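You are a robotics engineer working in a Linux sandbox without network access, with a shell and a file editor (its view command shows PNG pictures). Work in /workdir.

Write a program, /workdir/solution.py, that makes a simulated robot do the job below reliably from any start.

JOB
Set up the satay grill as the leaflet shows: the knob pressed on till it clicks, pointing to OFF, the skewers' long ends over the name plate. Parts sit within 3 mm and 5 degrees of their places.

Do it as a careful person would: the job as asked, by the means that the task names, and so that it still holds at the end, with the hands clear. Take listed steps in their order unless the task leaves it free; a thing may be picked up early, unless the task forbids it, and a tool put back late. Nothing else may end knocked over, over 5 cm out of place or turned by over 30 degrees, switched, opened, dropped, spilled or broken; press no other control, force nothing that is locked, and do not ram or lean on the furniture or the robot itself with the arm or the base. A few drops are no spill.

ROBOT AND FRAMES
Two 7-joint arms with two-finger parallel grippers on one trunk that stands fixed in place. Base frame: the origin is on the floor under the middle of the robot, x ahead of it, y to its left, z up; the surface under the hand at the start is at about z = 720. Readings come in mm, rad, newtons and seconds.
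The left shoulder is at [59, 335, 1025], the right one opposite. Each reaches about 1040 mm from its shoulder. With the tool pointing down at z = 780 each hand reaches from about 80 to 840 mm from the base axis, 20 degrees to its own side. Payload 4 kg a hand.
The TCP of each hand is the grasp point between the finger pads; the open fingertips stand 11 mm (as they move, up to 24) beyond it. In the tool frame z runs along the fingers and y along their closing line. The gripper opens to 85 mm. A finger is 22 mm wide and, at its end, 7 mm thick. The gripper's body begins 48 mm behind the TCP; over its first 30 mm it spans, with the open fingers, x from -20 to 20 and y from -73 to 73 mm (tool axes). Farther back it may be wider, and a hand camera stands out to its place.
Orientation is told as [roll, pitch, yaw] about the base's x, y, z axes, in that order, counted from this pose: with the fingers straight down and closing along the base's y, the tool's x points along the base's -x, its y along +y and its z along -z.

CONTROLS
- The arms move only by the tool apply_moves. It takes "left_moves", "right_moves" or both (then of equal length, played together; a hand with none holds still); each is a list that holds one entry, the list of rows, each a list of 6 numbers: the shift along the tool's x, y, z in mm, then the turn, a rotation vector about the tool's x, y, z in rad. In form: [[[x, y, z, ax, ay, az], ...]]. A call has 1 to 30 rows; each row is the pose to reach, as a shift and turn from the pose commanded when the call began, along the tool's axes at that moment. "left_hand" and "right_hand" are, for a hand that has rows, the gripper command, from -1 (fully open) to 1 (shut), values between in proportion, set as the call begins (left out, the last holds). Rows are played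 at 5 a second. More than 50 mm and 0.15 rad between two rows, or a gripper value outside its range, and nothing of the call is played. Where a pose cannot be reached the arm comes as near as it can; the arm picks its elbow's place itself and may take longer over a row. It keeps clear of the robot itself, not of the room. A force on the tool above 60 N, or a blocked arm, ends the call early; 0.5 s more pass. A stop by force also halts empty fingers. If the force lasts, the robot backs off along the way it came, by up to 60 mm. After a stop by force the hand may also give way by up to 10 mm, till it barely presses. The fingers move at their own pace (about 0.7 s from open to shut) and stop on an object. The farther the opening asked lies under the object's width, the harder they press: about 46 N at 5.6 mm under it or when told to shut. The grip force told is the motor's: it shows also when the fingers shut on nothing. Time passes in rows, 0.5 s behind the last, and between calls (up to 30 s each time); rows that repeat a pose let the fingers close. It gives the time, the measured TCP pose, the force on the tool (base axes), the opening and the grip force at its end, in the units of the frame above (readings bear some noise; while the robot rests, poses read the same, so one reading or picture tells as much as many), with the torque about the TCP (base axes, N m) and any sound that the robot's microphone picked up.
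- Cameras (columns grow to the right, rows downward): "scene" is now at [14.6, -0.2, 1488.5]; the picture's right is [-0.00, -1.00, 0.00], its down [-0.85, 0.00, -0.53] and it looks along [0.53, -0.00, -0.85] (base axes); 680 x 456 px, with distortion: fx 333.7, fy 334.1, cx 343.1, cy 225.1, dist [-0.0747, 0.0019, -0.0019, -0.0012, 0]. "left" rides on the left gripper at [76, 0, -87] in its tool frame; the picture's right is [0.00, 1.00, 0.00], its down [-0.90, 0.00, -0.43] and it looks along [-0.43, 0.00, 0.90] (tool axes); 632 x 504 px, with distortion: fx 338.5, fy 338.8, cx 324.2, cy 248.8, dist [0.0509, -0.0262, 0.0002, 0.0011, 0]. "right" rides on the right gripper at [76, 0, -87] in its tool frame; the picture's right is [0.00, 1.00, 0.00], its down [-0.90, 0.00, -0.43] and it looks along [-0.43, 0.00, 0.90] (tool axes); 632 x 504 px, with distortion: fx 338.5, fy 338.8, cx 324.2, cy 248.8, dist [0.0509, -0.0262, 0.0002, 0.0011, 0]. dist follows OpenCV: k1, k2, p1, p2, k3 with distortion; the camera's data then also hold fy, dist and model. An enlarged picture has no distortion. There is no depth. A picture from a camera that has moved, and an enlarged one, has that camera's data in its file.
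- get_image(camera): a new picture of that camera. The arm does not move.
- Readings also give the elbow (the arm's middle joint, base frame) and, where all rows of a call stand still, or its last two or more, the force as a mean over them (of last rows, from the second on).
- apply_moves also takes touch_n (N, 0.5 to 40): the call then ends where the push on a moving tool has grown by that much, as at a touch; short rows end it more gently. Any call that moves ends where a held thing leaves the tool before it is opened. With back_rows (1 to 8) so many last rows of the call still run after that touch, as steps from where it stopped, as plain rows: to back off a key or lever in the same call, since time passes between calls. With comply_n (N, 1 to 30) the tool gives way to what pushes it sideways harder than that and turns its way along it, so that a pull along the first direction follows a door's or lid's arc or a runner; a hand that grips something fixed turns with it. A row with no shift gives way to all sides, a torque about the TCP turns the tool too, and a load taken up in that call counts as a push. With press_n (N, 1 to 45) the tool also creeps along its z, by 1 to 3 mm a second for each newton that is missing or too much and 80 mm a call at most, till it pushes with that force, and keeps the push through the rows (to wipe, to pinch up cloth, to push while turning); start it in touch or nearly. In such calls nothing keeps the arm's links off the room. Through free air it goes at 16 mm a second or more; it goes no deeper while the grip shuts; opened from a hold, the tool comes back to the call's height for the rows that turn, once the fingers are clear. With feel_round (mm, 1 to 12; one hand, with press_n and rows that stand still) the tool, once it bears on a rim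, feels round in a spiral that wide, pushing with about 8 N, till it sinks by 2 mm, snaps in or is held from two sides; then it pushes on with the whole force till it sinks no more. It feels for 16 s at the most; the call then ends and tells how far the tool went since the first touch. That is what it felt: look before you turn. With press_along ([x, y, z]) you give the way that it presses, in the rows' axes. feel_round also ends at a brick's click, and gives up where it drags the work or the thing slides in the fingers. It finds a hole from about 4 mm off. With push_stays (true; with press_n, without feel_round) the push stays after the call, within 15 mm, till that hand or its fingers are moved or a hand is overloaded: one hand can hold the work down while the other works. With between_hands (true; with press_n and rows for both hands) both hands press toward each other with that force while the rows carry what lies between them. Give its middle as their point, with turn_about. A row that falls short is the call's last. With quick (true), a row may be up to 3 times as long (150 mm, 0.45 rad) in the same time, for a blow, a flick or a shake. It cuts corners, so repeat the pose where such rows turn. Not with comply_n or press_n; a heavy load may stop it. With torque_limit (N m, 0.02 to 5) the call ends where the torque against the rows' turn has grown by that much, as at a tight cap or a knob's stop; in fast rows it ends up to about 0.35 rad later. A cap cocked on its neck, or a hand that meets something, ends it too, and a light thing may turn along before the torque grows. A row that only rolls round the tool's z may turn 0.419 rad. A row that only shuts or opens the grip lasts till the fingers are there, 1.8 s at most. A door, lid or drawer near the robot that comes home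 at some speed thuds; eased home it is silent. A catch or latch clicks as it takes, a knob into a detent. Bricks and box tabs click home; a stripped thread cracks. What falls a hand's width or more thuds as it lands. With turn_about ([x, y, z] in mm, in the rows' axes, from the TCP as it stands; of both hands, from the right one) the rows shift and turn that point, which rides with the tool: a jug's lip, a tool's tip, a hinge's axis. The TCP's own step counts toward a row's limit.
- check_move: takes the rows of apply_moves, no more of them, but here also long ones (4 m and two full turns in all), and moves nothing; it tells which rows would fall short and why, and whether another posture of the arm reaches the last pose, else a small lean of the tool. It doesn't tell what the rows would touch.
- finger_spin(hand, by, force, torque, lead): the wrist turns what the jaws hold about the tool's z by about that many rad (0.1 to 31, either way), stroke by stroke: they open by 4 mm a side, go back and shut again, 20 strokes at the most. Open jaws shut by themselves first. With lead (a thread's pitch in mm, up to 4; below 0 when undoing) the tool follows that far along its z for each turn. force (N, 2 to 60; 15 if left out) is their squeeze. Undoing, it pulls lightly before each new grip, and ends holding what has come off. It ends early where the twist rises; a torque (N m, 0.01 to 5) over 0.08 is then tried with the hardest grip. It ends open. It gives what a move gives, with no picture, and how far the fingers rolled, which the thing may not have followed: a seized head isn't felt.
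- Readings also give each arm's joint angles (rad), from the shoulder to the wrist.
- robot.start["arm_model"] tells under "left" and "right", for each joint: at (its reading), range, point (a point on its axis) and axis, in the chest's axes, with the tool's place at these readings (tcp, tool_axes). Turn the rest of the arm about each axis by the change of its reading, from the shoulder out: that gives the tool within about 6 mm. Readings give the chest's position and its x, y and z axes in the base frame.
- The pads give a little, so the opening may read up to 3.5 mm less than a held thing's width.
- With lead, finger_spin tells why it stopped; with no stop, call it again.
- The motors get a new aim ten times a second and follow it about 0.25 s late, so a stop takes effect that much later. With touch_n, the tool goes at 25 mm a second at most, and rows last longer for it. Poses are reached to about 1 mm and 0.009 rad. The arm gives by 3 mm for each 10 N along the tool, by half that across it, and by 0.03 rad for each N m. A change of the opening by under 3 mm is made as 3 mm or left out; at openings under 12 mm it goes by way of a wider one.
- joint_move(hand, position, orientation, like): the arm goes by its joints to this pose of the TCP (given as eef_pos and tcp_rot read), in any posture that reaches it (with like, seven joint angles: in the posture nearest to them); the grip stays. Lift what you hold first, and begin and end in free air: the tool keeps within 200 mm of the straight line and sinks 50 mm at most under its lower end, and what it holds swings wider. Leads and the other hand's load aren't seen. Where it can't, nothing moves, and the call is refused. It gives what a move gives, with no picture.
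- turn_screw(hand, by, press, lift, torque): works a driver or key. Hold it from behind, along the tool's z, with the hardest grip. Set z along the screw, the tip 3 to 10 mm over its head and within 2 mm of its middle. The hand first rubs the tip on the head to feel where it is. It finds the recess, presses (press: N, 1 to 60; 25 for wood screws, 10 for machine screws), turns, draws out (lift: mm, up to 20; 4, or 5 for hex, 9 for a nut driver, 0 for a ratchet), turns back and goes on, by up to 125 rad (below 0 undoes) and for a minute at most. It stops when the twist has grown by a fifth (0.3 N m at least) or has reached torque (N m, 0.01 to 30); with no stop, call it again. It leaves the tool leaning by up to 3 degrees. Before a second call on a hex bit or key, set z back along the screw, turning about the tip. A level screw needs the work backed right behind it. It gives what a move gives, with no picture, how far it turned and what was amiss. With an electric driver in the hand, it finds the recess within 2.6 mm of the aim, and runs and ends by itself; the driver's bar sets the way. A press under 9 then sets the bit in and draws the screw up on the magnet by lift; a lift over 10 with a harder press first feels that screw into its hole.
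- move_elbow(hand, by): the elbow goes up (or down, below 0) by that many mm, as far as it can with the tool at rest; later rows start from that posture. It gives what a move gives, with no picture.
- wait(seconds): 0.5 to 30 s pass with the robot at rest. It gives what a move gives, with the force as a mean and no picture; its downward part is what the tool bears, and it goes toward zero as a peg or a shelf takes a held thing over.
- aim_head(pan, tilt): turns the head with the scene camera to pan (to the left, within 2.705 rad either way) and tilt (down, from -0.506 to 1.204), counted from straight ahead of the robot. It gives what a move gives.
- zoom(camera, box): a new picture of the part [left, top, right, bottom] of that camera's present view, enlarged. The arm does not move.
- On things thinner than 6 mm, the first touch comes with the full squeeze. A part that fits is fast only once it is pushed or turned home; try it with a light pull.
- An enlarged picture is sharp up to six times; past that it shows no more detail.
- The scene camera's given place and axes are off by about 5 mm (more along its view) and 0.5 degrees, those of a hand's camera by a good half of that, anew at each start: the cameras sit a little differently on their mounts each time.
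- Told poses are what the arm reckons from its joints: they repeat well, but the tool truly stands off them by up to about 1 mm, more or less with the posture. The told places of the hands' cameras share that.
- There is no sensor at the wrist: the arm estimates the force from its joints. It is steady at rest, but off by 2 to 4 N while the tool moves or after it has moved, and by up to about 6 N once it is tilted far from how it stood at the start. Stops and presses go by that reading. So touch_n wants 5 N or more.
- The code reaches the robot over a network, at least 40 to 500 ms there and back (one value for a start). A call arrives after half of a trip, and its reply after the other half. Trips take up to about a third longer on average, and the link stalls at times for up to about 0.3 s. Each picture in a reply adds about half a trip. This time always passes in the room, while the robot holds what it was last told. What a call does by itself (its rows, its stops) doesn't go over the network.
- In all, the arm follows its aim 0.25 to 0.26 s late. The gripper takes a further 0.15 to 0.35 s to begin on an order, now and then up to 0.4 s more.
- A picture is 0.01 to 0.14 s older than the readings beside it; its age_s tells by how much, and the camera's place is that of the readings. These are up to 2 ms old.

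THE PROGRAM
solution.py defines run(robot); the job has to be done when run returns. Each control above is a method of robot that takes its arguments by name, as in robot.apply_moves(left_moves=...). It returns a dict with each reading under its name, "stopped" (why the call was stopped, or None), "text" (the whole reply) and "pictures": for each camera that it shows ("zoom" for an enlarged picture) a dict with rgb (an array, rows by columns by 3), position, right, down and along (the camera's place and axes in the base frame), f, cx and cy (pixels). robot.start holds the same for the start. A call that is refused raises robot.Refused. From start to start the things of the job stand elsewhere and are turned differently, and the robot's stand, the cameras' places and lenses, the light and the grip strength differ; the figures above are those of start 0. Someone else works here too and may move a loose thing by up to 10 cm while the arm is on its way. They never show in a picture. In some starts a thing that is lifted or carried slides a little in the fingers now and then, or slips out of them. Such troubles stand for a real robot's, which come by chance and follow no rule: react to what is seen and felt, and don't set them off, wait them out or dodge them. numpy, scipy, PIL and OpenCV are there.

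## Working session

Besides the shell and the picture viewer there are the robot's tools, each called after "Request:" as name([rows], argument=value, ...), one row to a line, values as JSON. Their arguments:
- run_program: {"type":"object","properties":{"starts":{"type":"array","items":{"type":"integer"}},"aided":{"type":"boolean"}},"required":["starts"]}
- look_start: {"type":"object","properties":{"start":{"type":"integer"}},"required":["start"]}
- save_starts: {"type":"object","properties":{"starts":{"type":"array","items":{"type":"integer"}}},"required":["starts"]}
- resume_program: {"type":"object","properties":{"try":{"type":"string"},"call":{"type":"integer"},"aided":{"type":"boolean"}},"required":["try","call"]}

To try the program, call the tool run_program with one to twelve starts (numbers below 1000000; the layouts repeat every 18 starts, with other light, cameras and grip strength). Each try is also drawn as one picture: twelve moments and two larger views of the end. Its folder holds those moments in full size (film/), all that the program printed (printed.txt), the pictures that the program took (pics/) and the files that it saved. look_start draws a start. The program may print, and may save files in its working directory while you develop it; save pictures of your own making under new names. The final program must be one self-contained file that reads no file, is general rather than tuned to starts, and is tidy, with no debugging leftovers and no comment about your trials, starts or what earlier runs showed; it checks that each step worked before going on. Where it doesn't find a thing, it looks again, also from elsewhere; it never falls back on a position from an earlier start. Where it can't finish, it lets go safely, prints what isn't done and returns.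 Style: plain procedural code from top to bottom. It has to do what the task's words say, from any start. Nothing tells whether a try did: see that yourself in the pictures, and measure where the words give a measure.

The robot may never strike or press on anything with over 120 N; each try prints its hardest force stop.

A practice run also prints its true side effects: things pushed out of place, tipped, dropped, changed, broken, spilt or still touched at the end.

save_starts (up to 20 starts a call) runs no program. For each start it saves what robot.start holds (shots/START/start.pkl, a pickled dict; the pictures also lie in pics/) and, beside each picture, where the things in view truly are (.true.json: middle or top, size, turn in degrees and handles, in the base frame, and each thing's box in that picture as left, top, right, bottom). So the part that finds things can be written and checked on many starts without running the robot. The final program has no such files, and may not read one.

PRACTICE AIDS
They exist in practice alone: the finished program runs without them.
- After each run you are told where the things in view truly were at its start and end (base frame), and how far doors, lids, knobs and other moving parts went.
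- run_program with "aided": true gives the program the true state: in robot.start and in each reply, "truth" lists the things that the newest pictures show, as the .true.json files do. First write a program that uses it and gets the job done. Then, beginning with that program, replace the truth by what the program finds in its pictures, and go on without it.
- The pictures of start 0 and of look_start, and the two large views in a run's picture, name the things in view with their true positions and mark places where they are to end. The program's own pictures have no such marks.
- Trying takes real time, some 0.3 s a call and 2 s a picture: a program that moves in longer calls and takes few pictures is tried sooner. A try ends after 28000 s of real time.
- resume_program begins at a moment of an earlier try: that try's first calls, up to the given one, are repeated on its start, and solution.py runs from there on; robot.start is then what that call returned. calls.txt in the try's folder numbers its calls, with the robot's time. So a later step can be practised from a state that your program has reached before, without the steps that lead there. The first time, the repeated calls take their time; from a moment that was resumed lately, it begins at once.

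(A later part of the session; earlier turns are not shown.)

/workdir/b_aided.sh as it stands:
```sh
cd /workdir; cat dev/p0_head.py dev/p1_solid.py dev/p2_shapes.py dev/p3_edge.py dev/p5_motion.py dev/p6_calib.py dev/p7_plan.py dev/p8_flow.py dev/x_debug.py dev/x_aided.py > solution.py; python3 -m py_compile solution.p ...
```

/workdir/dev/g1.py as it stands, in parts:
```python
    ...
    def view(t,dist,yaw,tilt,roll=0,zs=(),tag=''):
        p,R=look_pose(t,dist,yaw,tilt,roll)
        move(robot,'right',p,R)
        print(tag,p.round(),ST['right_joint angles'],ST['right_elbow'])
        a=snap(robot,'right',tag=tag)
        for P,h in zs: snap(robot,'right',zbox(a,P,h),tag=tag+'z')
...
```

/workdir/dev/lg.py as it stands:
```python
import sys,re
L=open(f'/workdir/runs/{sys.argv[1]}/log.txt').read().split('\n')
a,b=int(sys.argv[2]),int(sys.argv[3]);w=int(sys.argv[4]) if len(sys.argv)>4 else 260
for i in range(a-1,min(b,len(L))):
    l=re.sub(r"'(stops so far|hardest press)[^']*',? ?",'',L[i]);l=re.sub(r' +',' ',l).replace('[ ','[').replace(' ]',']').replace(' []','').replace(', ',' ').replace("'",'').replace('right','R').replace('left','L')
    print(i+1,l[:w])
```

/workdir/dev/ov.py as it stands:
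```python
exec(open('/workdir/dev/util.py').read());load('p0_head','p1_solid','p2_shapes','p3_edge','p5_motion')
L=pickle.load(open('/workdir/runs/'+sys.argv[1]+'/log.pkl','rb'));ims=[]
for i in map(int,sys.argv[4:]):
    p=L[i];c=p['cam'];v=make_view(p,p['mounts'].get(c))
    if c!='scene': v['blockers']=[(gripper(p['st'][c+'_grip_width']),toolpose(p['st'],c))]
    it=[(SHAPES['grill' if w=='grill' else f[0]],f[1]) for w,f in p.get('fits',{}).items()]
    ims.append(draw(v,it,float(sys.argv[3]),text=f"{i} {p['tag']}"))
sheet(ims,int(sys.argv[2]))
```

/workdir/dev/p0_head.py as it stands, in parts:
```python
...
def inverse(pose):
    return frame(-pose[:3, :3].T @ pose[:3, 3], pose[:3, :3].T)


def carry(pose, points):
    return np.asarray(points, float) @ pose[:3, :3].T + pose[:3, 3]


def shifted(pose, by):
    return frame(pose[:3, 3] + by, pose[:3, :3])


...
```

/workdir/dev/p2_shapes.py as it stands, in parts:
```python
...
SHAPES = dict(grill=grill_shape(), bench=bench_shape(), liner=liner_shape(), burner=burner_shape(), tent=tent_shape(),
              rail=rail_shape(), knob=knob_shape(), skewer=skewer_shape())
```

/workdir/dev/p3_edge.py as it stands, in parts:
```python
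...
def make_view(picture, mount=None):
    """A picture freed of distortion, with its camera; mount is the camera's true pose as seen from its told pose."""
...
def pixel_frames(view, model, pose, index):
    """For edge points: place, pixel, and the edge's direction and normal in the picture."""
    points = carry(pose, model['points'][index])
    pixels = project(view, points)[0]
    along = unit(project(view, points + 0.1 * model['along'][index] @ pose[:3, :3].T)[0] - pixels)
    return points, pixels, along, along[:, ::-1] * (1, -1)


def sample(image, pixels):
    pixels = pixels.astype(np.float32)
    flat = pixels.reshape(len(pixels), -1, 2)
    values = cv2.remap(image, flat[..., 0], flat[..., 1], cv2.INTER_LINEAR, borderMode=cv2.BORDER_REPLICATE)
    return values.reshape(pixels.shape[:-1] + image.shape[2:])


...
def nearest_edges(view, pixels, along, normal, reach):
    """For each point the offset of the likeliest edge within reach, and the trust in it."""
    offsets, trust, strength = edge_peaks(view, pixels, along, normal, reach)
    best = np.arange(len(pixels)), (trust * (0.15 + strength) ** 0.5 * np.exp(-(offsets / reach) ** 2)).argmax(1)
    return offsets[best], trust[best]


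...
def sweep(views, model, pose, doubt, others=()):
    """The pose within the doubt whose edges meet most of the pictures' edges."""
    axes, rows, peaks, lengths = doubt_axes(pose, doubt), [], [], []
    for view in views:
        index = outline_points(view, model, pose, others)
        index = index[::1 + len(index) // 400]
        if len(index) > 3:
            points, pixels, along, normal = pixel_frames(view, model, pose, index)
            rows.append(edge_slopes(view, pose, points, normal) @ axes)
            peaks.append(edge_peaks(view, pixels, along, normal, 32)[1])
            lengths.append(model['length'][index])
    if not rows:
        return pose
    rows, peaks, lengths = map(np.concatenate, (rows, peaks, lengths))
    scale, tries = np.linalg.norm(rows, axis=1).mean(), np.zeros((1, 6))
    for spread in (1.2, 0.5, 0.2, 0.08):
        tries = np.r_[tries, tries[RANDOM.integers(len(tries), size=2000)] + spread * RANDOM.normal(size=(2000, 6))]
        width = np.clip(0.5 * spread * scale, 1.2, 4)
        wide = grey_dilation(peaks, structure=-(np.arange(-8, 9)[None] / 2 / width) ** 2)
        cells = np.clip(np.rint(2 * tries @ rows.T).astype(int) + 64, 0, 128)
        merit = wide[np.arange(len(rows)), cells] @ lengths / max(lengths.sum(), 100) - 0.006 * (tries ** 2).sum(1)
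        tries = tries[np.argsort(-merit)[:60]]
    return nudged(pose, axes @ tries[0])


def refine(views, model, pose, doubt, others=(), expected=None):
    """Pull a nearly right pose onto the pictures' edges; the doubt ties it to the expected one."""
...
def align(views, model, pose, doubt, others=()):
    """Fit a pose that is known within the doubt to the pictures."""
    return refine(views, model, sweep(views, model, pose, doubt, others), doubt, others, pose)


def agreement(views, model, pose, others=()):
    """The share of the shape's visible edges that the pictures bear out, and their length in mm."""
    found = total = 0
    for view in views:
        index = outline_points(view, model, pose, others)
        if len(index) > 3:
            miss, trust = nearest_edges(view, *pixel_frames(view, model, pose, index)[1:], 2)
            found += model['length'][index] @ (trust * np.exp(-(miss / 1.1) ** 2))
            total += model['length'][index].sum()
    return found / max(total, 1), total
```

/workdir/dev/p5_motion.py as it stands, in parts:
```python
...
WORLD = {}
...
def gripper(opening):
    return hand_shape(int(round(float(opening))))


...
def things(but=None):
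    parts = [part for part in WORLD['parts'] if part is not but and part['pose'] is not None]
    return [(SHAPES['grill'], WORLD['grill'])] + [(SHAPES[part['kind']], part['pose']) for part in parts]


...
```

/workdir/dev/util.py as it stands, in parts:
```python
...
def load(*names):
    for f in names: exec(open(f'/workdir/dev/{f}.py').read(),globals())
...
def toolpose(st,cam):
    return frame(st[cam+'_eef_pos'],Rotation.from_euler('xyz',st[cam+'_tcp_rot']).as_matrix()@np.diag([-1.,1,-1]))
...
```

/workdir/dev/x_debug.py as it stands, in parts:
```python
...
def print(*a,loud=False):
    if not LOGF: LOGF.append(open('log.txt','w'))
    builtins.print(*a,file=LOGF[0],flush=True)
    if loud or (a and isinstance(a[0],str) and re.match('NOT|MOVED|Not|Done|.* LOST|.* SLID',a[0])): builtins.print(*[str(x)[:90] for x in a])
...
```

View /workdir/pics/m.png

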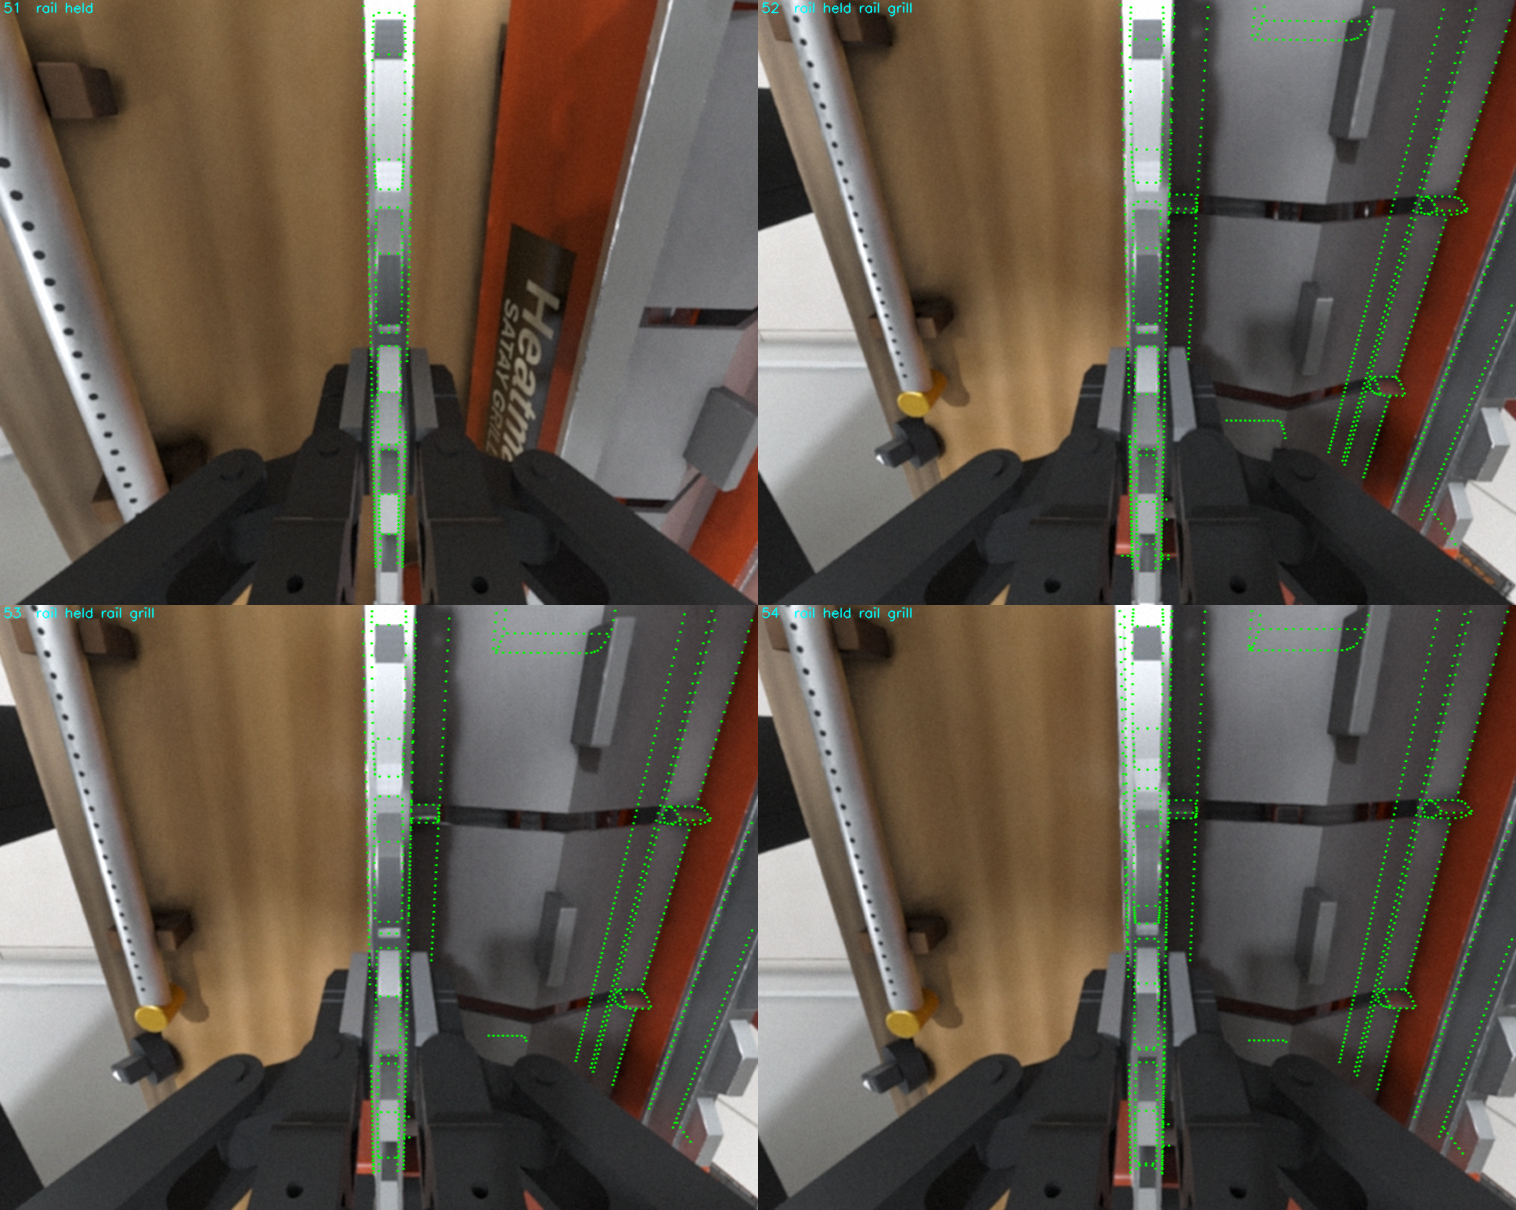

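```bash
cd /workdir; python3 - <<'E'
s=open('dev/p3_edge.py').read()
s=s.replace('''def sample(image, pixels):''','''def shares(lengths, along):
    """Weights for edge points by which the few edges across a long part count as much as the many along it."""
    common = ((along @ (along.T * lengths) @ along) * along) if False else ((along @ ((along.T * lengths) @ along)) * along).sum(1) / lengths.sum()
    weights = lengths / (common + 0.06)
    return weights * lengths.sum() / weights.sum()


def sample(image, pixels):''').replace("((along @ (along.T * lengths) @ along) * along) if False else ","")
s=s.replace("            lengths.append(model['length'][index])","            lengths.append(shares(model['length'][index], along))")
s=s.replace("""            miss, trust = nearest_edges(view, *pixel_frames(view, model, pose, index)[1:], 2)
            found += model['length'][index] @ (trust""","""            _, pixels, along, normal = pixel_frames(view, model, pose, index)
            miss, trust = nearest_edges(view, pixels, along, normal, 2)
            found += shares(model['length'][index], along) @ (trust""")
open('dev/p3_edge.py','w').write(s)
E
cat > dev/h1.py <<'E'
exec(open('/workdir/dev/util.py').read());load('p0_head','p1_solid','p2_shapes','p3_edge','p5_motion')
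import glob
np.set_printoptions(suppress=True,linewidth=200,precision=1)
NAMES={'drip liner':'liner','burner tube':'burner','flame tent':'tent','notched rail':'rail','grill knob':'knob','satay skewer':'skewer','grill body':'grill'}
def tr(p): T=p['truth'];return T['things'] if isinstance(T,dict) else T
def follow(view,kind,held,others):
    model=SHAPES[kind];start=view['tool']@held
    tight=(0.3,0.7,0.3,0.1,0.2,0.3) if kind=='skewer' else (0.6,0.6,0.8,2 if kind=='burner' else .1,0.6,0.2)
    c=[(refine([view],model,shifted(start,(0,0,-s)),tight,others),0.04*(s>0)) for s in np.arange(0,13,1.5)]
    c.append((align([view],model,start,(3,.7,4,tight[3],4,.2),others),.1))
    sc=[agreement([view],model,p,others)[0]-h for p,h in c];k=int(np.argmax(sc))
    return c[k][0],k,sc
if __name__=='__main__':
  E={}
  for run in sorted(glob.glob('/workdir/runs/01[01]_*')):
    L=pickle.load(open(run+'/log.pkl','rb'));held=None
    for i,p in enumerate(L):
        f=p.get('fits',{}).get('held')
        if not f: held=None;continue
        kind,old,j=f;c=p['cam'];v=make_view(p,p['mounts'][c]);v['tool']=toolpose(p['st'],c);v['blockers']=[(gripper(p['st'][c+'_grip_width']),v['tool'])]
        WORLD.update(parts=p['parts'],grill=p['grill'])
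        if held is None: held=p['parts'][j]['held']
        pose,k,sc=follow(v,kind,held,things(p['parts'][j]));held=inverse(v['tool'])@pose
        ts=[t for t in tr(p) if NAMES.get(t['name'])==kind]
        if not ts: continue
        cen=lambda q:carry(q,SHAPES[kind]['box'].mean(0))
        t=min(ts,key=lambda t:np.linalg.norm(t['centre']-cen(pose)))
        e,e0=cen(pose)-t['centre'],cen(old)-t['centre'];E.setdefault(kind,[]).append(np.r_[e,e0,sc[k]])
        if k>0 or np.abs(e).max()>2: print(run[-11:],i,kind,k,'err',e,'old',e0,np.round(sc,2).tolist())
  for k,e in E.items(): e=np.array(e);print(k,len(e),e.mean(0),e.std(0).round(2),e[:,-1].min())
E
export OMP_NUM_THREADS=1 OPENBLAS_NUM_THREADS=1; time python3 dev/h1.py
```

```text
/010_start0 49 rail 2 err [-0.1 -0.1  0.3] old [-0.2 -0.1  0.3] [0.5, 0.61, 0.71, 0.7, 0.41, 0.38, 0.36, 0.33, 0.27, 0.65]
/010_start0 63 skewer 8 err [ -0.8   0.7 -12.3] old [-0.7  0.7 -0.2] [0.41, 0.3, 0.32, 0.36, 0.38, 0.39, 0.42, 0.43, 0.46, 0.43]
/010_start0 64 skewer 0 err [  0.9   1.6 -12.8] old [ 0.9  1.7 -0.7] [0.39, 0.35, 0.36, 0.27, 0.26, 0.23, 0.22, 0.22, 0.23, 0.27]
/010_start0 68 skewer 8 err [ -1.1   1.2 -11.8] old [-1.1  1.2  0.2] [0.4, 0.31, 0.31, 0.34, 0.37, 0.38, 0.41, 0.44, 0.47, 0.45]
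/010_start0 69 skewer 0 err [  1.2   1.1 -11.7] old [1.2 1.4 0.4] [0.39, 0.32, 0.37, 0.35, 0.36, 0.36, 0.3, 0.32, 0.3, 0.25]
/010_start0 73 skewer 9 err [ -0.4   1.7 -10. ] old [-0.4  1.1  0.1] [0.42, 0.38, 0.37, 0.35, 0.37, 0.37, 0.38, 0.38, 0.39, 0.45]
/010_start0 74 skewer 0 err [  1.1   1.3 -10.6] old [ 0.3  1.6 -0.3] [0.43, 0.33, 0.35, 0.34, 0.35, 0.38, 0.35, 0.33, 0.3, 0.27]
/010_start0 78 skewer 9 err [-0.4  1.8 -8.9] old [-0.3  0.8  0.3] [0.41, 0.37, 0.38, 0.35, 0.38, 0.37, 0.38, 0.39, 0.42, 0.43]
/010_start0 79 skewer 3 err [  2.4   0.9 -13.2] old [1.2 0.9 0.6] [0.33, 0.32, 0.33, 0.37, 0.35, 0.36, 0.33, 0.31, 0.3, 0.27]
/010_start0 83 skewer 8 err [ -0.9   1.4 -11.9] old [-0.8  1.4  0.2] [0.43, 0.37, 0.35, 0.38, 0.37, 0.37, 0.39, 0.42, 0.45, 0.43]
/010_start0 84 skewer 0 err [  0.6   1.1 -11.8] old [0.6 1.3 0.3] [0.39, 0.33, 0.33, 0.35, 0.34, 0.33, 0.33, 0.33, 0.28, 0.3]
/010_start0 88 skewer 8 err [ -0.3   1.3 -11.2] old [-0.2  1.3  0.8] [0.38, 0.33, 0.32, 0.36, 0.38, 0.39, 0.43, 0.45, 0.46, 0.43]
/010_start0 89 skewer 0 err [  1.    1.1 -12. ] old [1.  1.3 0.1] [0.41, 0.34, 0.38, 0.37, 0.35, 0.35, 0.36, 0.32, 0.33, 0.25]
010_start13 65 skewer 9 err [ 1.2 -0.7 -8.3] old [0.4 0.1 0.7] [0.29, 0.23, 0.25, 0.25, 0.23, 0.25, 0.27, 0.24, 0.29, 0.38]
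010_start13 84 skewer 4 err [-0.  -0.5 -5.7] old [-0.2 -0.5  0.4] [0.52, 0.52, 0.53, 0.55, 0.56, 0.55, 0.55, 0.54, 0.54, 0.44]
010_start13 85 skewer 0 err [-0.7 -1.1 -5.1] old [-0.9 -0.9  1. ] [0.4, 0.37, 0.36, 0.3, 0.32, 0.33, 0.33, 0.35, 0.34, 0.34]
010_start13 89 skewer 1 err [-0.1  0.  -0.7] old [-0.1  0.   0.8] [0.61, 0.62, 0.6, 0.59, 0.6, 0.58, 0.57, 0.57, 0.56, 0.5]
010_start13 90 skewer 9 err [ -0.   -0.5 -10.4] old [-0.3 -0.1  0.5] [0.35, 0.32, 0.31, 0.33, 0.31, 0.31, 0.28, 0.28, 0.28, 0.38]
010_start14 22 liner 9 err [-0.8 -0.3 -0.5] old [-0.5  0.9  0.1] [0.41, 0.36, 0.43, 0.37, 0.13, 0.22, 0.22, 0.18, 0.06, 0.48]
010_start14 39 tent 5 err [-0.5 -0.4  0.7] old [-0.5 -0.4  0.8] [0.1, 0.17, 0.19, 0.36, 0.39, 0.39, 0.39, 0.17, 0.16, 0.33]
010_start14 59 knob 3 err [-1.6  0.6 -0.1] old [-1.3  0.7  0.5] [0.31, 0.34, 0.51, 0.52, 0.44, 0.42, 0.27, 0.25, 0.21, 0.47]
010_start14 64 skewer 8 err [ 0.3 -0.7 -9.9] old [ 0.3 -0.2  2. ] [0.4, 0.37, 0.4, 0.38, 0.43, 0.39, 0.44, 0.44, 0.46, 0.41]
010_start14 65 skewer 6 err [  0.6  -0.7 -19.6] old [0.6 0.3 1.4] [0.49, 0.48, 0.5, 0.5, 0.49, 0.52, 0.53, 0.5, 0.52, 0.52]
010_start14 69 skewer 7 err [  1.2   0.1 -10.5] old [0.5 0.1 0. ] [0.47, 0.44, 0.43, 0.47, 0.49, 0.52, 0.54, 0.56, 0.56, 0.54]
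010_start14 70 skewer 6 err [  0.4  -1.1 -18.8] old [ 0.3 -0.2  0.8] [0.51, 0.5, 0.49, 0.49, 0.53, 0.52, 0.54, 0.53, 0.47, 0.49]
010_start14 74 skewer 7 err [  0.6   0.3 -10.2] old [-0.1  0.3  0.4] [0.49, 0.43, 0.46, 0.54, 0.55, 0.54, 0.54, 0.59, 0.57, 0.54]
010_start14 75 skewer 6 err [  0.   -0.9 -20.2] old [-0.1 -0.  -0.6] [0.49, 0.45, 0.47, 0.48, 0.47, 0.47, 0.5, 0.47, 0.47, 0.48]
010_start14 79 skewer 6 err [ 0.4  0.1 -9.4] old [-0.2  0.1 -0.3] [0.5, 0.47, 0.52, 0.5, 0.51, 0.56, 0.58, 0.57, 0.56, 0.53]
010_start14 80 skewer 6 err [  0.3  -0.3 -17.9] old [0.3 0.6 0.3] [0.46, 0.45, 0.45, 0.48, 0.47, 0.48, 0.51, 0.49, 0.47, 0.5]
010_start14 84 skewer 2 err [ 0.7  0.5 -2.7] old [0.7 0.5 0.3] [0.46, 0.42, 0.48, 0.44, 0.45, 0.48, 0.46, 0.44, 0.45, 0.46]
010_start14 85 skewer 9 err [  1.1  -0.3 -12.4] old [ 0.6  0.1 -0.1] [0.31, 0.27, 0.3, 0.29, 0.3, 0.33, 0.35, 0.4, 0.41, 0.46]
010_start14 89 skewer 6 err [ 0.1  1.  -9.3] old [-0.3  0.9 -0.2] [0.51, 0.46, 0.48, 0.52, 0.51, 0.57, 0.59, 0.52, 0.49, 0.55]
010_start14 90 skewer 7 err [  1.   -0.5 -18.6] old [0.9 0.1 1.1] [0.44, 0.44, 0.42, 0.45, 0.45, 0.45, 0.46, 0.51, 0.47, 0.48]
010_start17 33 tent 0 err [-0.7  0.5  2.1] old [-0.8  0.4  2.1] [0.7, 0.66, 0.66, 0.44, 0.44, 0.44, 0.43, 0.43, 0.43, 0.6]
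010_start17 65 skewer 8 err [  0.5   0.3 -11.8] old [ 0.6 -0.4  0.2] [0.34, 0.31, 0.3, 0.32, 0.3, 0.32, 0.34, 0.33, 0.35, 0.29]
010_start17 69 skewer 1 err [ 0.4  0.4 -0.8] old [0.4 0.5 0.7] [0.7, 0.73, 0.68, 0.63, 0.6, 0.56, 0.53, 0.56, 0.48, 0.54]
010_start17 70 skewer 9 err [-2.5  0.1 -2.1] old [0.2 0.1 1. ] [0.39, 0.36, 0.37, 0.38, 0.38, 0.39, 0.39, 0.37, 0.38, 0.52]
010_start17 90 skewer 8 err [  0.4  -0.1 -11.2] old [ 0.5 -0.1  0.7] [0.4, 0.37, 0.38, 0.37, 0.37, 0.39, 0.39, 0.4, 0.43, 0.34]
010_start22 64 skewer 2 err [-0.  -0.3 -2.9] old [-0.  -0.6  0.1] [0.45, 0.41, 0.48, 0.45, 0.46, 0.47, 0.45, 0.44, 0.45, 0.38]
010_start22 68 skewer 7 err [  0.1   0.9 -11.9] old [ 0.   0.9 -1.4] [0.52, 0.48, 0.5, 0.53, 0.53, 0.54, 0.54, 0.57, 0.56, 0.52]
010_start22 69 skewer 6 err [  1.4   0.1 -19.6] old [ 1.3 -0.  -0.1] [0.33, 0.31, 0.31, 0.33, 0.31, 0.32, 0.36, 0.33, 0.34, 0.36]
010_start22 73 skewer 7 err [ -0.    0.8 -10.5] old [0.2 0.8 0.1] [0.51, 0.49, 0.51, 0.51, 0.54, 0.55, 0.56, 0.57, 0.53, 0.48]
010_start22 74 skewer 0 err [ 0.3  0.2 -9.8] old [ 0.4 -0.2  0.8] [0.45, 0.43, 0.43, 0.34, 0.29, 0.32, 0.34, 0.35, 0.34, 0.4]
010_start22 78 skewer 4 err [ 0.   0.1 -5.4] old [0.2 0.  0.7] [0.49, 0.46, 0.5, 0.51, 0.56, 0.51, 0.51, 0.5, 0.52, 0.47]
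010_start22 79 skewer 6 err [  0.5   0.2 -14.6] old [ 0.5 -0.5  0.6] [0.47, 0.46, 0.44, 0.47, 0.48, 0.49, 0.51, 0.49, 0.5, 0.41]
010_start22 83 skewer 7 err [ -0.1  -0.4 -10.1] old [ 0.2 -0.4  0.5] [0.44, 0.42, 0.48, 0.47, 0.47, 0.47, 0.5, 0.52, 0.52, 0.5]
010_start22 84 skewer 0 err [ -0.2  -0.2 -10.5] old [-0.2 -0.8  0.1] [0.47, 0.43, 0.44, 0.39, 0.32, 0.35, 0.34, 0.36, 0.38, 0.43]
010_start22 88 skewer 7 err [  0.7   0.7 -10.6] old [ 0.8  0.6 -0.1] [0.48, 0.46, 0.52, 0.53, 0.56, 0.56, 0.56, 0.59, 0.51, 0.45]
010_start22 89 skewer 2 err [  1.    0.7 -13.3] old [1.  0.  0.3] [0.48, 0.42, 0.49, 0.47, 0.48, 0.46, 0.34, 0.37, 0.37, 0.38]
010_start26 43 tent 0 err [0.7 0.2 2.2] old [0.7 0.2 2.2] [0.54, 0.5, 0.49, 0.06, 0.05, 0.06, 0.06, 0.06, 0.05, 0.45]
010_start26 63 skewer 6 err [ 0.5 -0.1 -8. ] old [ 0.6 -0.1  1. ] [0.6, 0.57, 0.6, 0.6, 0.62, 0.61, 0.63, 0.61, 0.56, 0.53]
010_start26 64 skewer 6 err [ -0.2  -0.5 -17.2] old [-0.3 -0.7  0.8] [0.37, 0.35, 0.36, 0.37, 0.37, 0.37, 0.39, 0.38, 0.38, 0.37]
010_start26 68 skewer 5 err [-0.1  0.2 -7.4] old [-0.3  0.2  0.1] [0.59, 0.57, 0.56, 0.59, 0.56, 0.59, 0.57, 0.59, 0.59, 0.5]
010_start26 69 skewer 5 err [ -0.1  -0.5 -14.5] old [-0.  -0.5  0.5] [0.41, 0.4, 0.4, 0.43, 0.42, 0.46, 0.42, 0.44, 0.43, 0.4]
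010_start26 83 skewer 7 err [  0.4   0.5 -10.5] old [0.2 0.5 0. ] [0.61, 0.62, 0.61, 0.62, 0.62, 0.63, 0.62, 0.63, 0.61, 0.44]
010_start26 84 skewer 0 err [  0.4  -0.2 -10. ] old [ 0.3 -0.2  0.6] [0.45, 0.4, 0.41, 0.42, 0.37, 0.39, 0.39, 0.4, 0.38, 0.29]
010_start26 88 skewer 8 err [ -0.3  -0.2 -10.8] old [-0.4 -0.2  1.2] [0.52, 0.55, 0.56, 0.57, 0.58, 0.58, 0.58, 0.59, 0.59, 0.54]
010_start26 89 skewer 6 err [  0.3  -0.1 -20.5] old [0.4 0.6 0.4] [0.42, 0.39, 0.39, 0.41, 0.43, 0.43, 0.45, 0.42, 0.43, 0.44]
/010_start6 53 rail 2 err [ 0.  -1.5  0.8] old [-0.1 -1.4  0.9] [0.46, 0.68, 0.68, 0.45, 0.39, 0.3, 0.25, 0.18, 0.22, 0.64]
/010_start6 63 skewer 0 err [ 0.4 -1.   4.7] old [ 0.4 -1.   4.8] [0.44, 0.39, 0.41, 0.42, 0.42, 0.41, 0.41, 0.42, 0.38, 0.34]
/010_start6 78 skewer 7 err [ 0.4 -0.5 -8.4] old [ 0.4 -1.2  2.1] [0.39, 0.34, 0.38, 0.38, 0.38, 0.38, 0.38, 0.39, 0.38, 0.31]
/010_start7 23 liner 5 err [ 0.5 -0.3  0.6] old [ 0.6 -0.3  1. ] [0.34, 0.32, 0.69, 0.71, 0.71, 0.72, 0.51, 0.52, 0.46, 0.57]
/010_start7 34 tent 9 err [0.6 0.  0.9] old [0.6 0.  0.9] [0.41, 0.35, 0.35, 0.36, 0.42, 0.47, 0.49, 0.49, 0.47, 0.49]
/010_start7 50 rail 9 err [ 0.7 -0.9  0.8] old [ 0.7 -0.9  0.8] [0.41, 0.31, 0.16, 0.17, 0.17, 0.19, 0.21, 0.19, 0.2, 0.65]
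/010_start7 51 rail 2 err [ 1.  -0.7  0.8] old [ 1.  -0.7  0.9] [0.39, 0.43, 0.62, 0.62, 0.45, 0.42, 0.3, 0.27, 0.25, 0.57]
/010_start7 55 rail 9 err [ 0.5 -0.3  1.3] old [ 0.5 -0.3  1.3] [0.41, 0.23, 0.17, 0.15, 0.14, -0.0, -0.01, -0.02, -0.01, 0.67]
/010_start7 64 skewer 6 err [ 1.4  0.7 -8.6] old [1.3 0.7 0.4] [0.55, 0.49, 0.54, 0.59, 0.58, 0.61, 0.62, 0.59, 0.6, 0.57]
/010_start7 65 skewer 8 err [  0.3  -0.2 -21.2] old [ 0.3 -0.8 -0.1] [0.4, 0.36, 0.37, 0.37, 0.38, 0.4, 0.38, 0.37, 0.41, 0.4]
/010_start7 69 skewer 7 err [  0.2  -0.  -10.1] old [ 0.4 -0.   0.5] [0.5, 0.42, 0.48, 0.53, 0.52, 0.57, 0.58, 0.61, 0.6, 0.58]
/010_start7 70 skewer 0 err [  0.2   0.1 -10.7] old [ 0.2 -0.4 -0.1] [0.57, 0.52, 0.5, 0.53, 0.52, 0.53, 0.52, 0.53, 0.5, 0.47]
/010_start7 74 skewer 9 err [  0.4  -0.4 -11.5] old [ 0.9 -0.   0.4] [0.36, 0.35, 0.33, 0.34, 0.35, 0.38, 0.41, 0.43, 0.45, 0.48]
/010_start7 75 skewer 0 err [  0.5   0.3 -12. ] old [ 0.8 -0.3 -0.1] [0.51, 0.47, 0.5, 0.48, 0.46, 0.46, 0.42, 0.47, 0.46, 0.43]
/010_start7 79 skewer 7 err [  0.8  -0.2 -10.5] old [ 1.  -0.2  0. ] [0.46, 0.47, 0.53, 0.53, 0.51, 0.52, 0.56, 0.58, 0.58, 0.53]
/010_start7 80 skewer 0 err [  0.4  -0.1 -11.2] old [ 0.4  0.1 -0.7] [0.51, 0.47, 0.49, 0.47, 0.49, 0.5, 0.5, 0.48, 0.49, 0.45]
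/010_start7 84 skewer 8 err [  0.7  -0.  -11.5] old [ 0.9 -0.1  0.6] [0.48, 0.48, 0.51, 0.54, 0.52, 0.55, 0.56, 0.58, 0.59, 0.55]
/010_start7 85 skewer 0 err [  0.4   0.3 -12.3] old [ 0.4 -0.3 -0.2] [0.53, 0.49, 0.48, 0.49, 0.46, 0.5, 0.47, 0.48, 0.48, 0.45]
/010_start7 89 skewer 8 err [  0.6   0.5 -11.3] old [1.1 0.5 0.7] [0.38, 0.34, 0.37, 0.36, 0.42, 0.43, 0.43, 0.42, 0.47, 0.46]
/010_start7 90 skewer 6 err [  0.6  -0.2 -20.8] old [ 0.6 -1.2  0.4] [0.36, 0.35, 0.35, 0.37, 0.39, 0.41, 0.44, 0.44, 0.44, 0.4]
011_start18 23 liner 4 err [ 0.1 -0.1  1. ] old [ 0.1 -0.1  1.1] [0.23, 0.3, 0.68, 0.77, 0.78, 0.6, 0.42, 0.43, 0.44, 0.71]
011_start18 37 tent 4 err [-0.2  0.4  0.9] old [-0.2  0.3  0.8] [0.14, 0.13, 0.18, 0.36, 0.37, 0.36, 0.34, 0.16, 0.04, 0.31]
011_start18 54 rail 9 err [0.5 0.4 0.7] old [0.2 5.6 7.1] [0.4, 0.35, 0.35, 0.34, 0.31, 0.28, 0.27, 0.26, 0.25, 0.5]
011_start18 55 rail 9 err [0.  0.5 1.2] old [-0.5  5.3 13.8] [0.26, 0.25, 0.31, 0.31, 0.25, 0.2, 0.21, 0.2, 0.17, 0.45]
011_start24 22 liner 1 err [-0.6  0.   0.8] old [-1.9 -0.1  0.8] [0.65, 0.7, 0.48, 0.46, 0.45, 0.2, 0.38, 0.44, 0.42, 0.62]
011_start24 23 liner 6 err [-0.3  0.6 -4.1] old [-0.1  0.5  1. ] [0.46, 0.41, 0.67, 0.68, 0.64, 0.62, 0.7, 0.7, 0.39, 0.64]
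011_start24 37 tent 3 err [-0.6  0.6  0.5] old [-0.6  0.6  0.7] [0.37, 0.43, 0.43, 0.43, 0.42, 0.29, 0.29, 0.29, 0.28, 0.37]
011_start24 42 tent 5 err [ 0.1 -0.4  1.2] old [ 0.1 -0.3  1.3] [0.1, 0.15, 0.16, 0.38, 0.43, 0.43, 0.43, 0.21, 0.2, 0.37]
011_start24 61 skewer 1 err [ 0.4  0.4 -0.9] old [0.4 0.4 0.6] [0.64, 0.67, 0.62, 0.65, 0.62, 0.65, 0.6, 0.63, 0.6, 0.59]
011_start24 62 skewer 4 err [ 1.4 -0.1 -6.1] old [ 1.4 -0.4  1.4] [0.34, 0.33, 0.35, 0.33, 0.36, 0.35, 0.31, 0.29, 0.3, 0.24]
011_start24 66 skewer 8 err [  0.9   0.5 -11.5] old [1.1 0.4 0.5] [0.45, 0.45, 0.52, 0.54, 0.56, 0.56, 0.59, 0.57, 0.61, 0.4]
011_start24 67 skewer 0 err [  1.3  -0.5 -10. ] old [ 1.2 -0.9  2. ] [0.35, 0.29, 0.27, 0.27, 0.26, 0.27, 0.28, 0.3, 0.25, 0.25]
011_start24 71 skewer 7 err [ 0.5  0.3 -9.5] old [0.7 0.3 1. ] [0.44, 0.43, 0.48, 0.53, 0.51, 0.56, 0.56, 0.61, 0.58, 0.43]
011_start24 72 skewer 0 err [ 1.3 -0.5 -9.9] old [ 1.2 -0.9  0.8] [0.31, 0.3, 0.27, 0.3, 0.29, 0.28, 0.26, 0.27, 0.23, 0.24]
011_start24 76 skewer 8 err [  0.4   0.5 -10.9] old [0.8 0.5 1.2] [0.39, 0.42, 0.42, 0.48, 0.47, 0.51, 0.51, 0.55, 0.57, 0.53]
011_start24 77 skewer 8 err [  1.5  -0.8 -22.9] old [ 1.4 -1.5  1.2] [0.31, 0.27, 0.27, 0.28, 0.29, 0.29, 0.31, 0.31, 0.35, 0.33]
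011_start24 81 skewer 5 err [ 0.6  0.9 -6.7] old [0.7 0.9 0.8] [0.53, 0.57, 0.55, 0.55, 0.58, 0.63, 0.61, 0.6, 0.61, 0.56]
011_start24 82 skewer 0 err [ 1.3 -0.5 -6.5] old [ 1.2 -0.8  1.2] [0.35, 0.32, 0.33, 0.32, 0.32, 0.32, 0.31, 0.32, 0.3, 0.3]
011_start24 86 skewer 4 err [ 0.3  0.6 -4.7] old [0.5 0.6 1.4] [0.52, 0.52, 0.57, 0.57, 0.6, 0.54, 0.5, 0.42, 0.44, 0.35]
011_start24 87 skewer 6 err [  2.1   0.4 -14.4] old [2.1 0.8 0.7] [0.33, 0.32, 0.36, 0.34, 0.36, 0.36, 0.39, 0.35, 0.34, 0.28]
011_start25 63 skewer 8 err [ -0.2  -0.1 -11.8] old [-0.2 -0.1  0.3] [0.42, 0.36, 0.45, 0.46, 0.48, 0.48, 0.51, 0.51, 0.51, 0.45]
011_start25 66 skewer 8 err [ -0.1  -0.3 -12.6] old [-0.1 -0.3 -0.5] [0.41, 0.39, 0.4, 0.43, 0.45, 0.47, 0.5, 0.5, 0.5, 0.36]
011_start25 69 skewer 8 err [  0.   -0.4 -11.3] old [-0.2 -0.5  0.8] [0.43, 0.39, 0.42, 0.44, 0.46, 0.47, 0.49, 0.5, 0.51, 0.41]
011_start25 73 skewer 6 err [ 1.   0.1 -7.7] old [0.5 0.1 1.4] [0.42, 0.4, 0.43, 0.46, 0.51, 0.52, 0.55, 0.54, 0.52, 0.46]
011_start25 74 skewer 7 err [  0.1  -0.5 -19. ] old [0.1 0.1 0.6] [0.34, 0.31, 0.34, 0.33, 0.35, 0.35, 0.31, 0.35, 0.33, 0.29]
011_start25 78 skewer 8 err [  0.5   0.7 -12. ] old [0.3 0.6 0.1] [0.37, 0.33, 0.36, 0.38, 0.43, 0.45, 0.46, 0.46, 0.49, 0.41]
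011_start25 79 skewer 0 err [  0.5  -0.  -11.9] old [0.4 0.4 0.3] [0.38, 0.34, 0.36, 0.32, 0.35, 0.34, 0.34, 0.35, 0.36, 0.3]
011_start25 83 skewer 5 err [ 0.1  0.8 -7.5] old [-0.3  0.8  0. ] [0.45, 0.42, 0.45, 0.47, 0.5, 0.54, 0.52, 0.5, 0.43, 0.42]
011_start25 84 skewer 0 err [ 0.8 -0.4 -7.6] old [ 0.7 -0.4  0.1] [0.39, 0.36, 0.37, 0.36, 0.37, 0.37, 0.35, 0.37, 0.36, 0.3]
011_start25 88 skewer 5 err [-0.1  0.6 -7.1] old [-0.6  0.5  0.5] [0.46, 0.42, 0.46, 0.47, 0.48, 0.51, 0.49, 0.45, 0.45, 0.44]
011_start25 89 skewer 0 err [ 1.   0.1 -7.7] old [0.9 0.4 0. ] [0.43, 0.39, 0.4, 0.39, 0.4, 0.38, 0.4, 0.39, 0.39, 0.34]
011_start25 93 skewer 6 err [ 0.7  0.6 -8.7] old [0.4 0.6 0.4] [0.34, 0.31, 0.4, 0.4, 0.41, 0.42, 0.44, 0.43, 0.44, 0.42]
011_start25 94 skewer 0 err [ 0.4  0.3 -8.6] old [0.3 0.5 0.6] [0.41, 0.37, 0.36, 0.38, 0.37, 0.37, 0.37, 0.36, 0.36, 0.32]
liner 20 [ 0.1  0.1  0.3 -0.1  0.2  0.7  0.7] [0.6 0.5 1.2 0.7 0.6 0.5 0.1] 0.47721228380848213
burner 27 [0.  0.2 0.1 0.  0.2 0.  0.8] [0.6 0.6 0.6 0.6 0.6 0.6 0. ] 0.7403758793476212
tent 66 [ 0.   0.1  0.8 -0.   0.1  0.8  0.5] [0.5 0.6 0.6 0.5 0.6 0.6 0.1] 0.3665393208931966
rail 51 [ 0.2 -0.1  0.7  0.1  0.4  1.5  0.7] [0.4 0.6 0.5 0.5 1.4 2.4 0.1] 0.4539279596973569
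skewer 122 [ 0.4  0.1 -7.9  0.4  0.1  0.5  0.5] [0.7 0.6 6.4 0.6 0.6 0.7 0.1] 0.3078807652153086
knob 16 [-0.2  0.2  0.1 -0.1  0.2  0.1  0.7] [0.7 0.8 0.4 0.6 0.8 0.6 0.1] 0.5204180010820005
real	0m56.613s
user	0m59.068s
sys	0m0.848s
```

```bash
cd /workdir; python3 dev/lg.py 011_start25 250 304 175 | grep -v "n=[345] {}"; python3 dev/ov.py 011_start25 3 0.8 61 62 63 64 65 66
```

```text
250  [529.7] L n=27 {L_hand: -1.0} pos [459.5 315.5 849.9] rot [-0.003 -0.002 -1.569] F [-0.6 1.0 0.6] w 85.1 0.1 elb 295.1 q [0.21 0.49 0.24 1.95 -0.17 0.73 -1.44]
251 == skewer located #61 [176.55 -419.48 -88.43] [0.05 -0.05 90.22] est-truth [0.3 0.4 0.2] truth [460.0 300.0 748.0] 0.0 0 cpu 31.8
252 skewer plan #61 (np.float64(5.8) [460.26 236.73 768.39] [-0.05 -0.05 -90.] 14.5)
253  [533.4] L n=5 {L_hand: 0.66} pos [459.6 315.5 850.1] rot [-0.003 -0.002 -1.569] F [-0.6 0.9 0.6] w 14.5 0.0 elb 295.1 q [0.21 0.48 0.24 1.95 -0.17 0.73 -1.44]
254  [535.6] L n=6 {L_hand: 0.66} pos [460.6 238.0 810.6] rot [-0.003 -0.002 -1.569] F [1.0 1.1 -1.0] w 14.5 0.0 elb 248.9 q [0.38 0.58 0.22 1.95 -0.21 0.63 -1.59]
255 skewer hover #62 [-0.42 -0.03 -0.11] [0. 0.04 0.02] [0.96 148.03] est-truth [0.2 0.8 0.1] truth [460.0 300.0 748.0] 0.0 0
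259  [544.2] L n=9 {touch_n: 9} pos [460.2 236.3 768.0] rot [-0.003 -0.002 -1.569] F [0.5 0.5 1.2] w 14.5 0.1 elb 246.1 q [0.35 0.67 0.18 1.98 -0.23 0.51 -1.58]
260  [546.6] L n=5 {L_hand: 1.0} pos [460.3 236.3 768.1] rot [-0.003 -0.002 -1.569] F [0.5 0.4 1.2] w 2.6 48.8 elb 246.1 q [0.35 0.67 0.18 1.98 -0.23 0.51 -1.58]
261  [549.7] L n=11 {touch_n: 12} pos [460.0 236.5 810.4] rot [-0.003 -0.004 -1.569] F [0.5 -0.6 -1.8] w 2.6 48.5 elb 251.0 q [0.37 0.58 0.21 1.95 -0.2 0.63 -1.6]
262 skewer held #63 [0.02 0.16 -0.] [0. -0. -0.42] [0.47 105.53] est-truth [-0.2 -0.1 0.3] truth [460.0 301.0 790.0] 0.0 0
263  [555.7] L n=24 {} pos [551.9 -91.8 895.0] rot [0.021 0.002 -3.095] F [-1.8 5.2 0.1] w 2.6 48.4 elb 127.9 q [0.66 0.94 -0.12 0.87 0.08 1.33 -0.79] [L hand out of reach approac
264  [561.0] L n=21 {} pos [459.1 236.8 817.1] rot [-0.005 0.026 -1.562] F [1.5 2.8 -0.4] w 2.6 48.6 elb 243.0 q [0.41 0.57 0.24 1.94 -0.17 0.66 -1.65]
265  [565.0] L n=15 {touch_n: 9} pos [461.0 236.3 767.7] rot [0.002 0.0 -1.562] F [1.8 1.6 2.3] w 2.6 48.4 elb 244.2 q [0.35 0.67 0.18 1.98 -0.23 0.5 -1.59]
266  [567.4] L n=5 {L_hand: 0.71} pos [461.1 236.1 767.1] rot [0.003 0.0 -1.562] F [2.0 1.7 1.1] w 12.9 0.0 elb 244.0 q [0.35 0.68 0.18 1.98 -0.23 0.5 -1.59]
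267  [570.5] L n=10 {touch_n: 15} pos [460.9 236.8 809.4] rot [0.002 0.0 -1.562] F [1.2 -0.9 -0.4] w 12.9 0.0 elb 254.1 q [0.36 0.58 0.18 1.96 -0.17 0.62 -1.64]
268  [572.8] L n=6 {L_hand: -1.0} pos [460.2 316.0 850.7] rot [0.004 -0.007 -1.571] F [-0.4 -0.5 -0.7] w 85.1 0.0 elb 302.1 q [0.17 0.48 0.2 1.96 -0.15 0.72 -1.45]
269 == skewer located #64 [176.28 -419.63 -88.67] [-0. 0. 90.81] est-truth [-0.3 0.5 -0.] truth [461.0 300.0 748.0] 1.0 0 cpu 32.8
270 skewer plan #64 (np.float64(6.2) [461.39 236.86 768.06] [0. 0. -89.4] 14.5)
271  [576.4] L n=5 {L_hand: 0.66} pos [460.1 315.8 850.5] rot [0.004 -0.007 -1.571] F [-0.3 -0.4 -0.6] w 14.9 0.0 elb 302.0 q [0.17 0.48 0.2 1.96 -0.15 0.72 -1.45]
272  [578.7] L n=6 {L_hand: 0.66} pos [461.8 237.6 810.3] rot [-0.002 -0.004 -1.563] F [1.4 1.6 -2.1] w 14.9 0.0 elb 254.1 q [0.35 0.58 0.19 1.95 -0.18 0.63 -1.62]
273 skewer hover #65 [-0.2 -0.06 -0.14] [0. 0.05 0.01] [0.94 148.03] est-truth [-0.3 0.7 -0.2] truth [461.0 300.0 748.0] 1.0 0
277  [587.2] L n=9 {touch_n: 9} pos [461.4 237.2 768.2] rot [-0.002 -0.004 -1.563] F [-0.1 1.8 -1.5] w 14.9 0.1 elb 249.2 q [0.34 0.67 0.16 1.98 -0.22 0.51 -1.6]
278  [589.8] L n=5 {L_hand: 1.0} pos [461.4 237.2 768.1] rot [-0.002 -0.004 -1.563] F [-0.1 1.5 -1.5] w 2.6 48.4 elb 248.9 q [0.34 0.67 0.16 1.98 -0.22 0.51 -1.6]
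279  [593.0] L n=11 {touch_n: 12} pos [461.4 237.3 810.3] rot [-0.002 -0.005 -1.563] F [0.6 1.3 -2.1] w 2.6 48.5 elb 253.0 q [0.36 0.58 0.2 1.95 -0.19 0.63 -1.62]
280 skewer held #66 [0.02 0.11 0.01] [-0. -0.01 -0.37] [0.47 103.55] est-truth [-0.1 -0.3 -0.5] truth [461.0 301.0 790.0] 0.0 0
281  [599.2] L n=24 {} pos [554.7 -98.1 896.6] rot [0.042 0.004 -3.14] F [0.5 7.9 2.8] w 2.6 48.8 elb 129.9 q [0.64 0.94 -0.15 0.85 0.09 1.32 -0.75] [L hand out of reach approache
282  [604.5] L n=21 {} pos [459.0 238.6 821.9] rot [-0.007 0.043 -1.557] F [2.2 0.5 0.8] w 2.6 48.8 elb 243.1 q [0.42 0.56 0.23 1.93 -0.13 0.68 -1.7]
283  [606.9] L n=5 {L_hand: 0.71} pos [459.1 238.6 822.1] rot [-0.007 0.043 -1.557] F [2.2 0.4 1.0] w 12.9 0.0 elb 243.1 q [0.42 0.56 0.23 1.93 -0.13 0.68 -1.7]
284  [609.9] L n=10 {touch_n: 15} pos [459.4 236.9 864.3] rot [-0.007 0.043 -1.557] F [1.1 1.1 -0.4] w 12.9 0.0 elb 250.0 q [0.44 0.48 0.26 1.89 -0.11 0.8 -1.72]
285  [612.2] L n=6 {L_hand: -1.0} pos [459.7 315.4 849.7] rot [0.004 0.0 -1.557] F [-0.3 0.3 0.2] w 85.1 0.0 elb 295.0 q [0.2 0.48 0.23 1.96 -0.17 0.71 -1.46]
286 == skewer located #67 [178.78 -420.71 -88.71] [0. -0. 91.02] est-truth [0.3 -0.4 -0.1] truth [458.0 302.0 748.0] 1.0 0 cpu 33.8
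287 skewer plan #67 (np.float64(6.3) [459.19 237.96 768.03] [-0. -0. -89.2] 14.5)
288  [615.9] L n=5 {L_hand: 0.66} pos [459.7 315.3 849.7] rot [0.004 0.0 -1.557] F [-0.4 0.5 0.3] w 14.9 0.0 elb 295.0 q [0.2 0.48 0.23 1.96 -0.16 0.71 -1.46]
289  [618.1] L n=6 {L_hand: 0.66} pos [459.3 237.4 810.1] rot [0.004 0.0 -1.557] F [0.4 0.1 -2.1] w 14.9 0.1 elb 249.1 q [0.38 0.58 0.22 1.96 -0.2 0.62 -1.62]
290 skewer hover #68 [-0.28 0.17 -0.14] [-0. 0.06 -0.05] [0.93 148.03] est-truth [0.4 -0.1 -0.2] truth [458.0 302.0 748.0] 1.0 0
293  [624.9] L n=9 {touch_n: 9} pos [459.0 239.0 767.8] rot [0.004 0.0 -1.557] F [1.5 2.2 -1.0] w 14.9 0.0 elb 248.9 q [0.33 0.67 0.16 1.99 -0.21 0.5 -1.61]
294  [627.5] L n=5 {L_hand: 1.0} pos [459.2 239.0 767.9] rot [0.004 0.0 -1.557] F [1.5 2.4 -0.8] w 2.6 48.4 elb 248.9 q [0.33 0.67 0.16 1.99 -0.21 0.5 -1.61]
295  [630.7] L n=11 {touch_n: 12} pos [459.6 238.7 809.9] rot [0.004 0.0 -1.557] F [0.3 1.3 -2.5] w 2.6 48.5 elb 254.1 q [0.36 0.58 0.19 1.96 -0.18 0.61 -1.63]
296 skewer held #69 [0.01 -0.23 -0.01] [-0. 0.01 0.53] [0.45 102.65] est-truth [-0.2 -0.5 0.8] truth [459.0 302.0 789.0] 1.0 0
297  [636.9] L n=24 {} pos [555.7 -97.0 896.5] rot [0.038 0.011 3.133] F [0.0 8.8 0.1] w 2.6 48.9 elb 130.9 q [0.64 0.94 -0.15 0.86 0.1 1.32 -0.74] [L hand out of reach approached
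298  [642.2] L n=21 {} pos [456.4 241.1 820.7] rot [-0.011 0.035 -1.567] F [1.1 1.3 -0.4] w 2.6 48.6 elb 247.0 q [0.4 0.56 0.22 1.95 -0.14 0.67 -1.67]
299  [644.3] L n=5 {L_hand: 0.71} pos [456.4 241.0 820.8] rot [-0.009 0.035 -1.567] F [1.0 1.1 -0.1] w 12.9 0.0 elb 246.9 q [0.4 0.56 0.22 1.95 -0.14 0.67 -1.67]
300  [647.3] L n=10 {touch_n: 15} pos [456.9 239.2 863.0] rot [-0.009 0.035 -1.567] F [-0.1 1.3 -1.1] w 12.9 0.0 elb 254.3 q [0.43 0.48 0.25 1.9 -0.12 0.79 -1.7]
301  [649.5] L n=6 {L_hand: -1.0} pos [458.3 315.6 850.9] rot [0.002 0.004 -1.56] F [-0.7 1.8 0.9] w 85.1 0.0 elb 294.9 q [0.21 0.48 0.24 1.96 -0.16 0.72 -1.46]
302 == skewer located #70 [180.54 -422.25 -88.69] [0. -0. 90.73] est-truth [0.4 -0.9 -0.1] truth [456.0 304.0 748.0] 0.0 0 cpu 34.7
303 skewer plan #70 None
304 NOT DONE skewer
```

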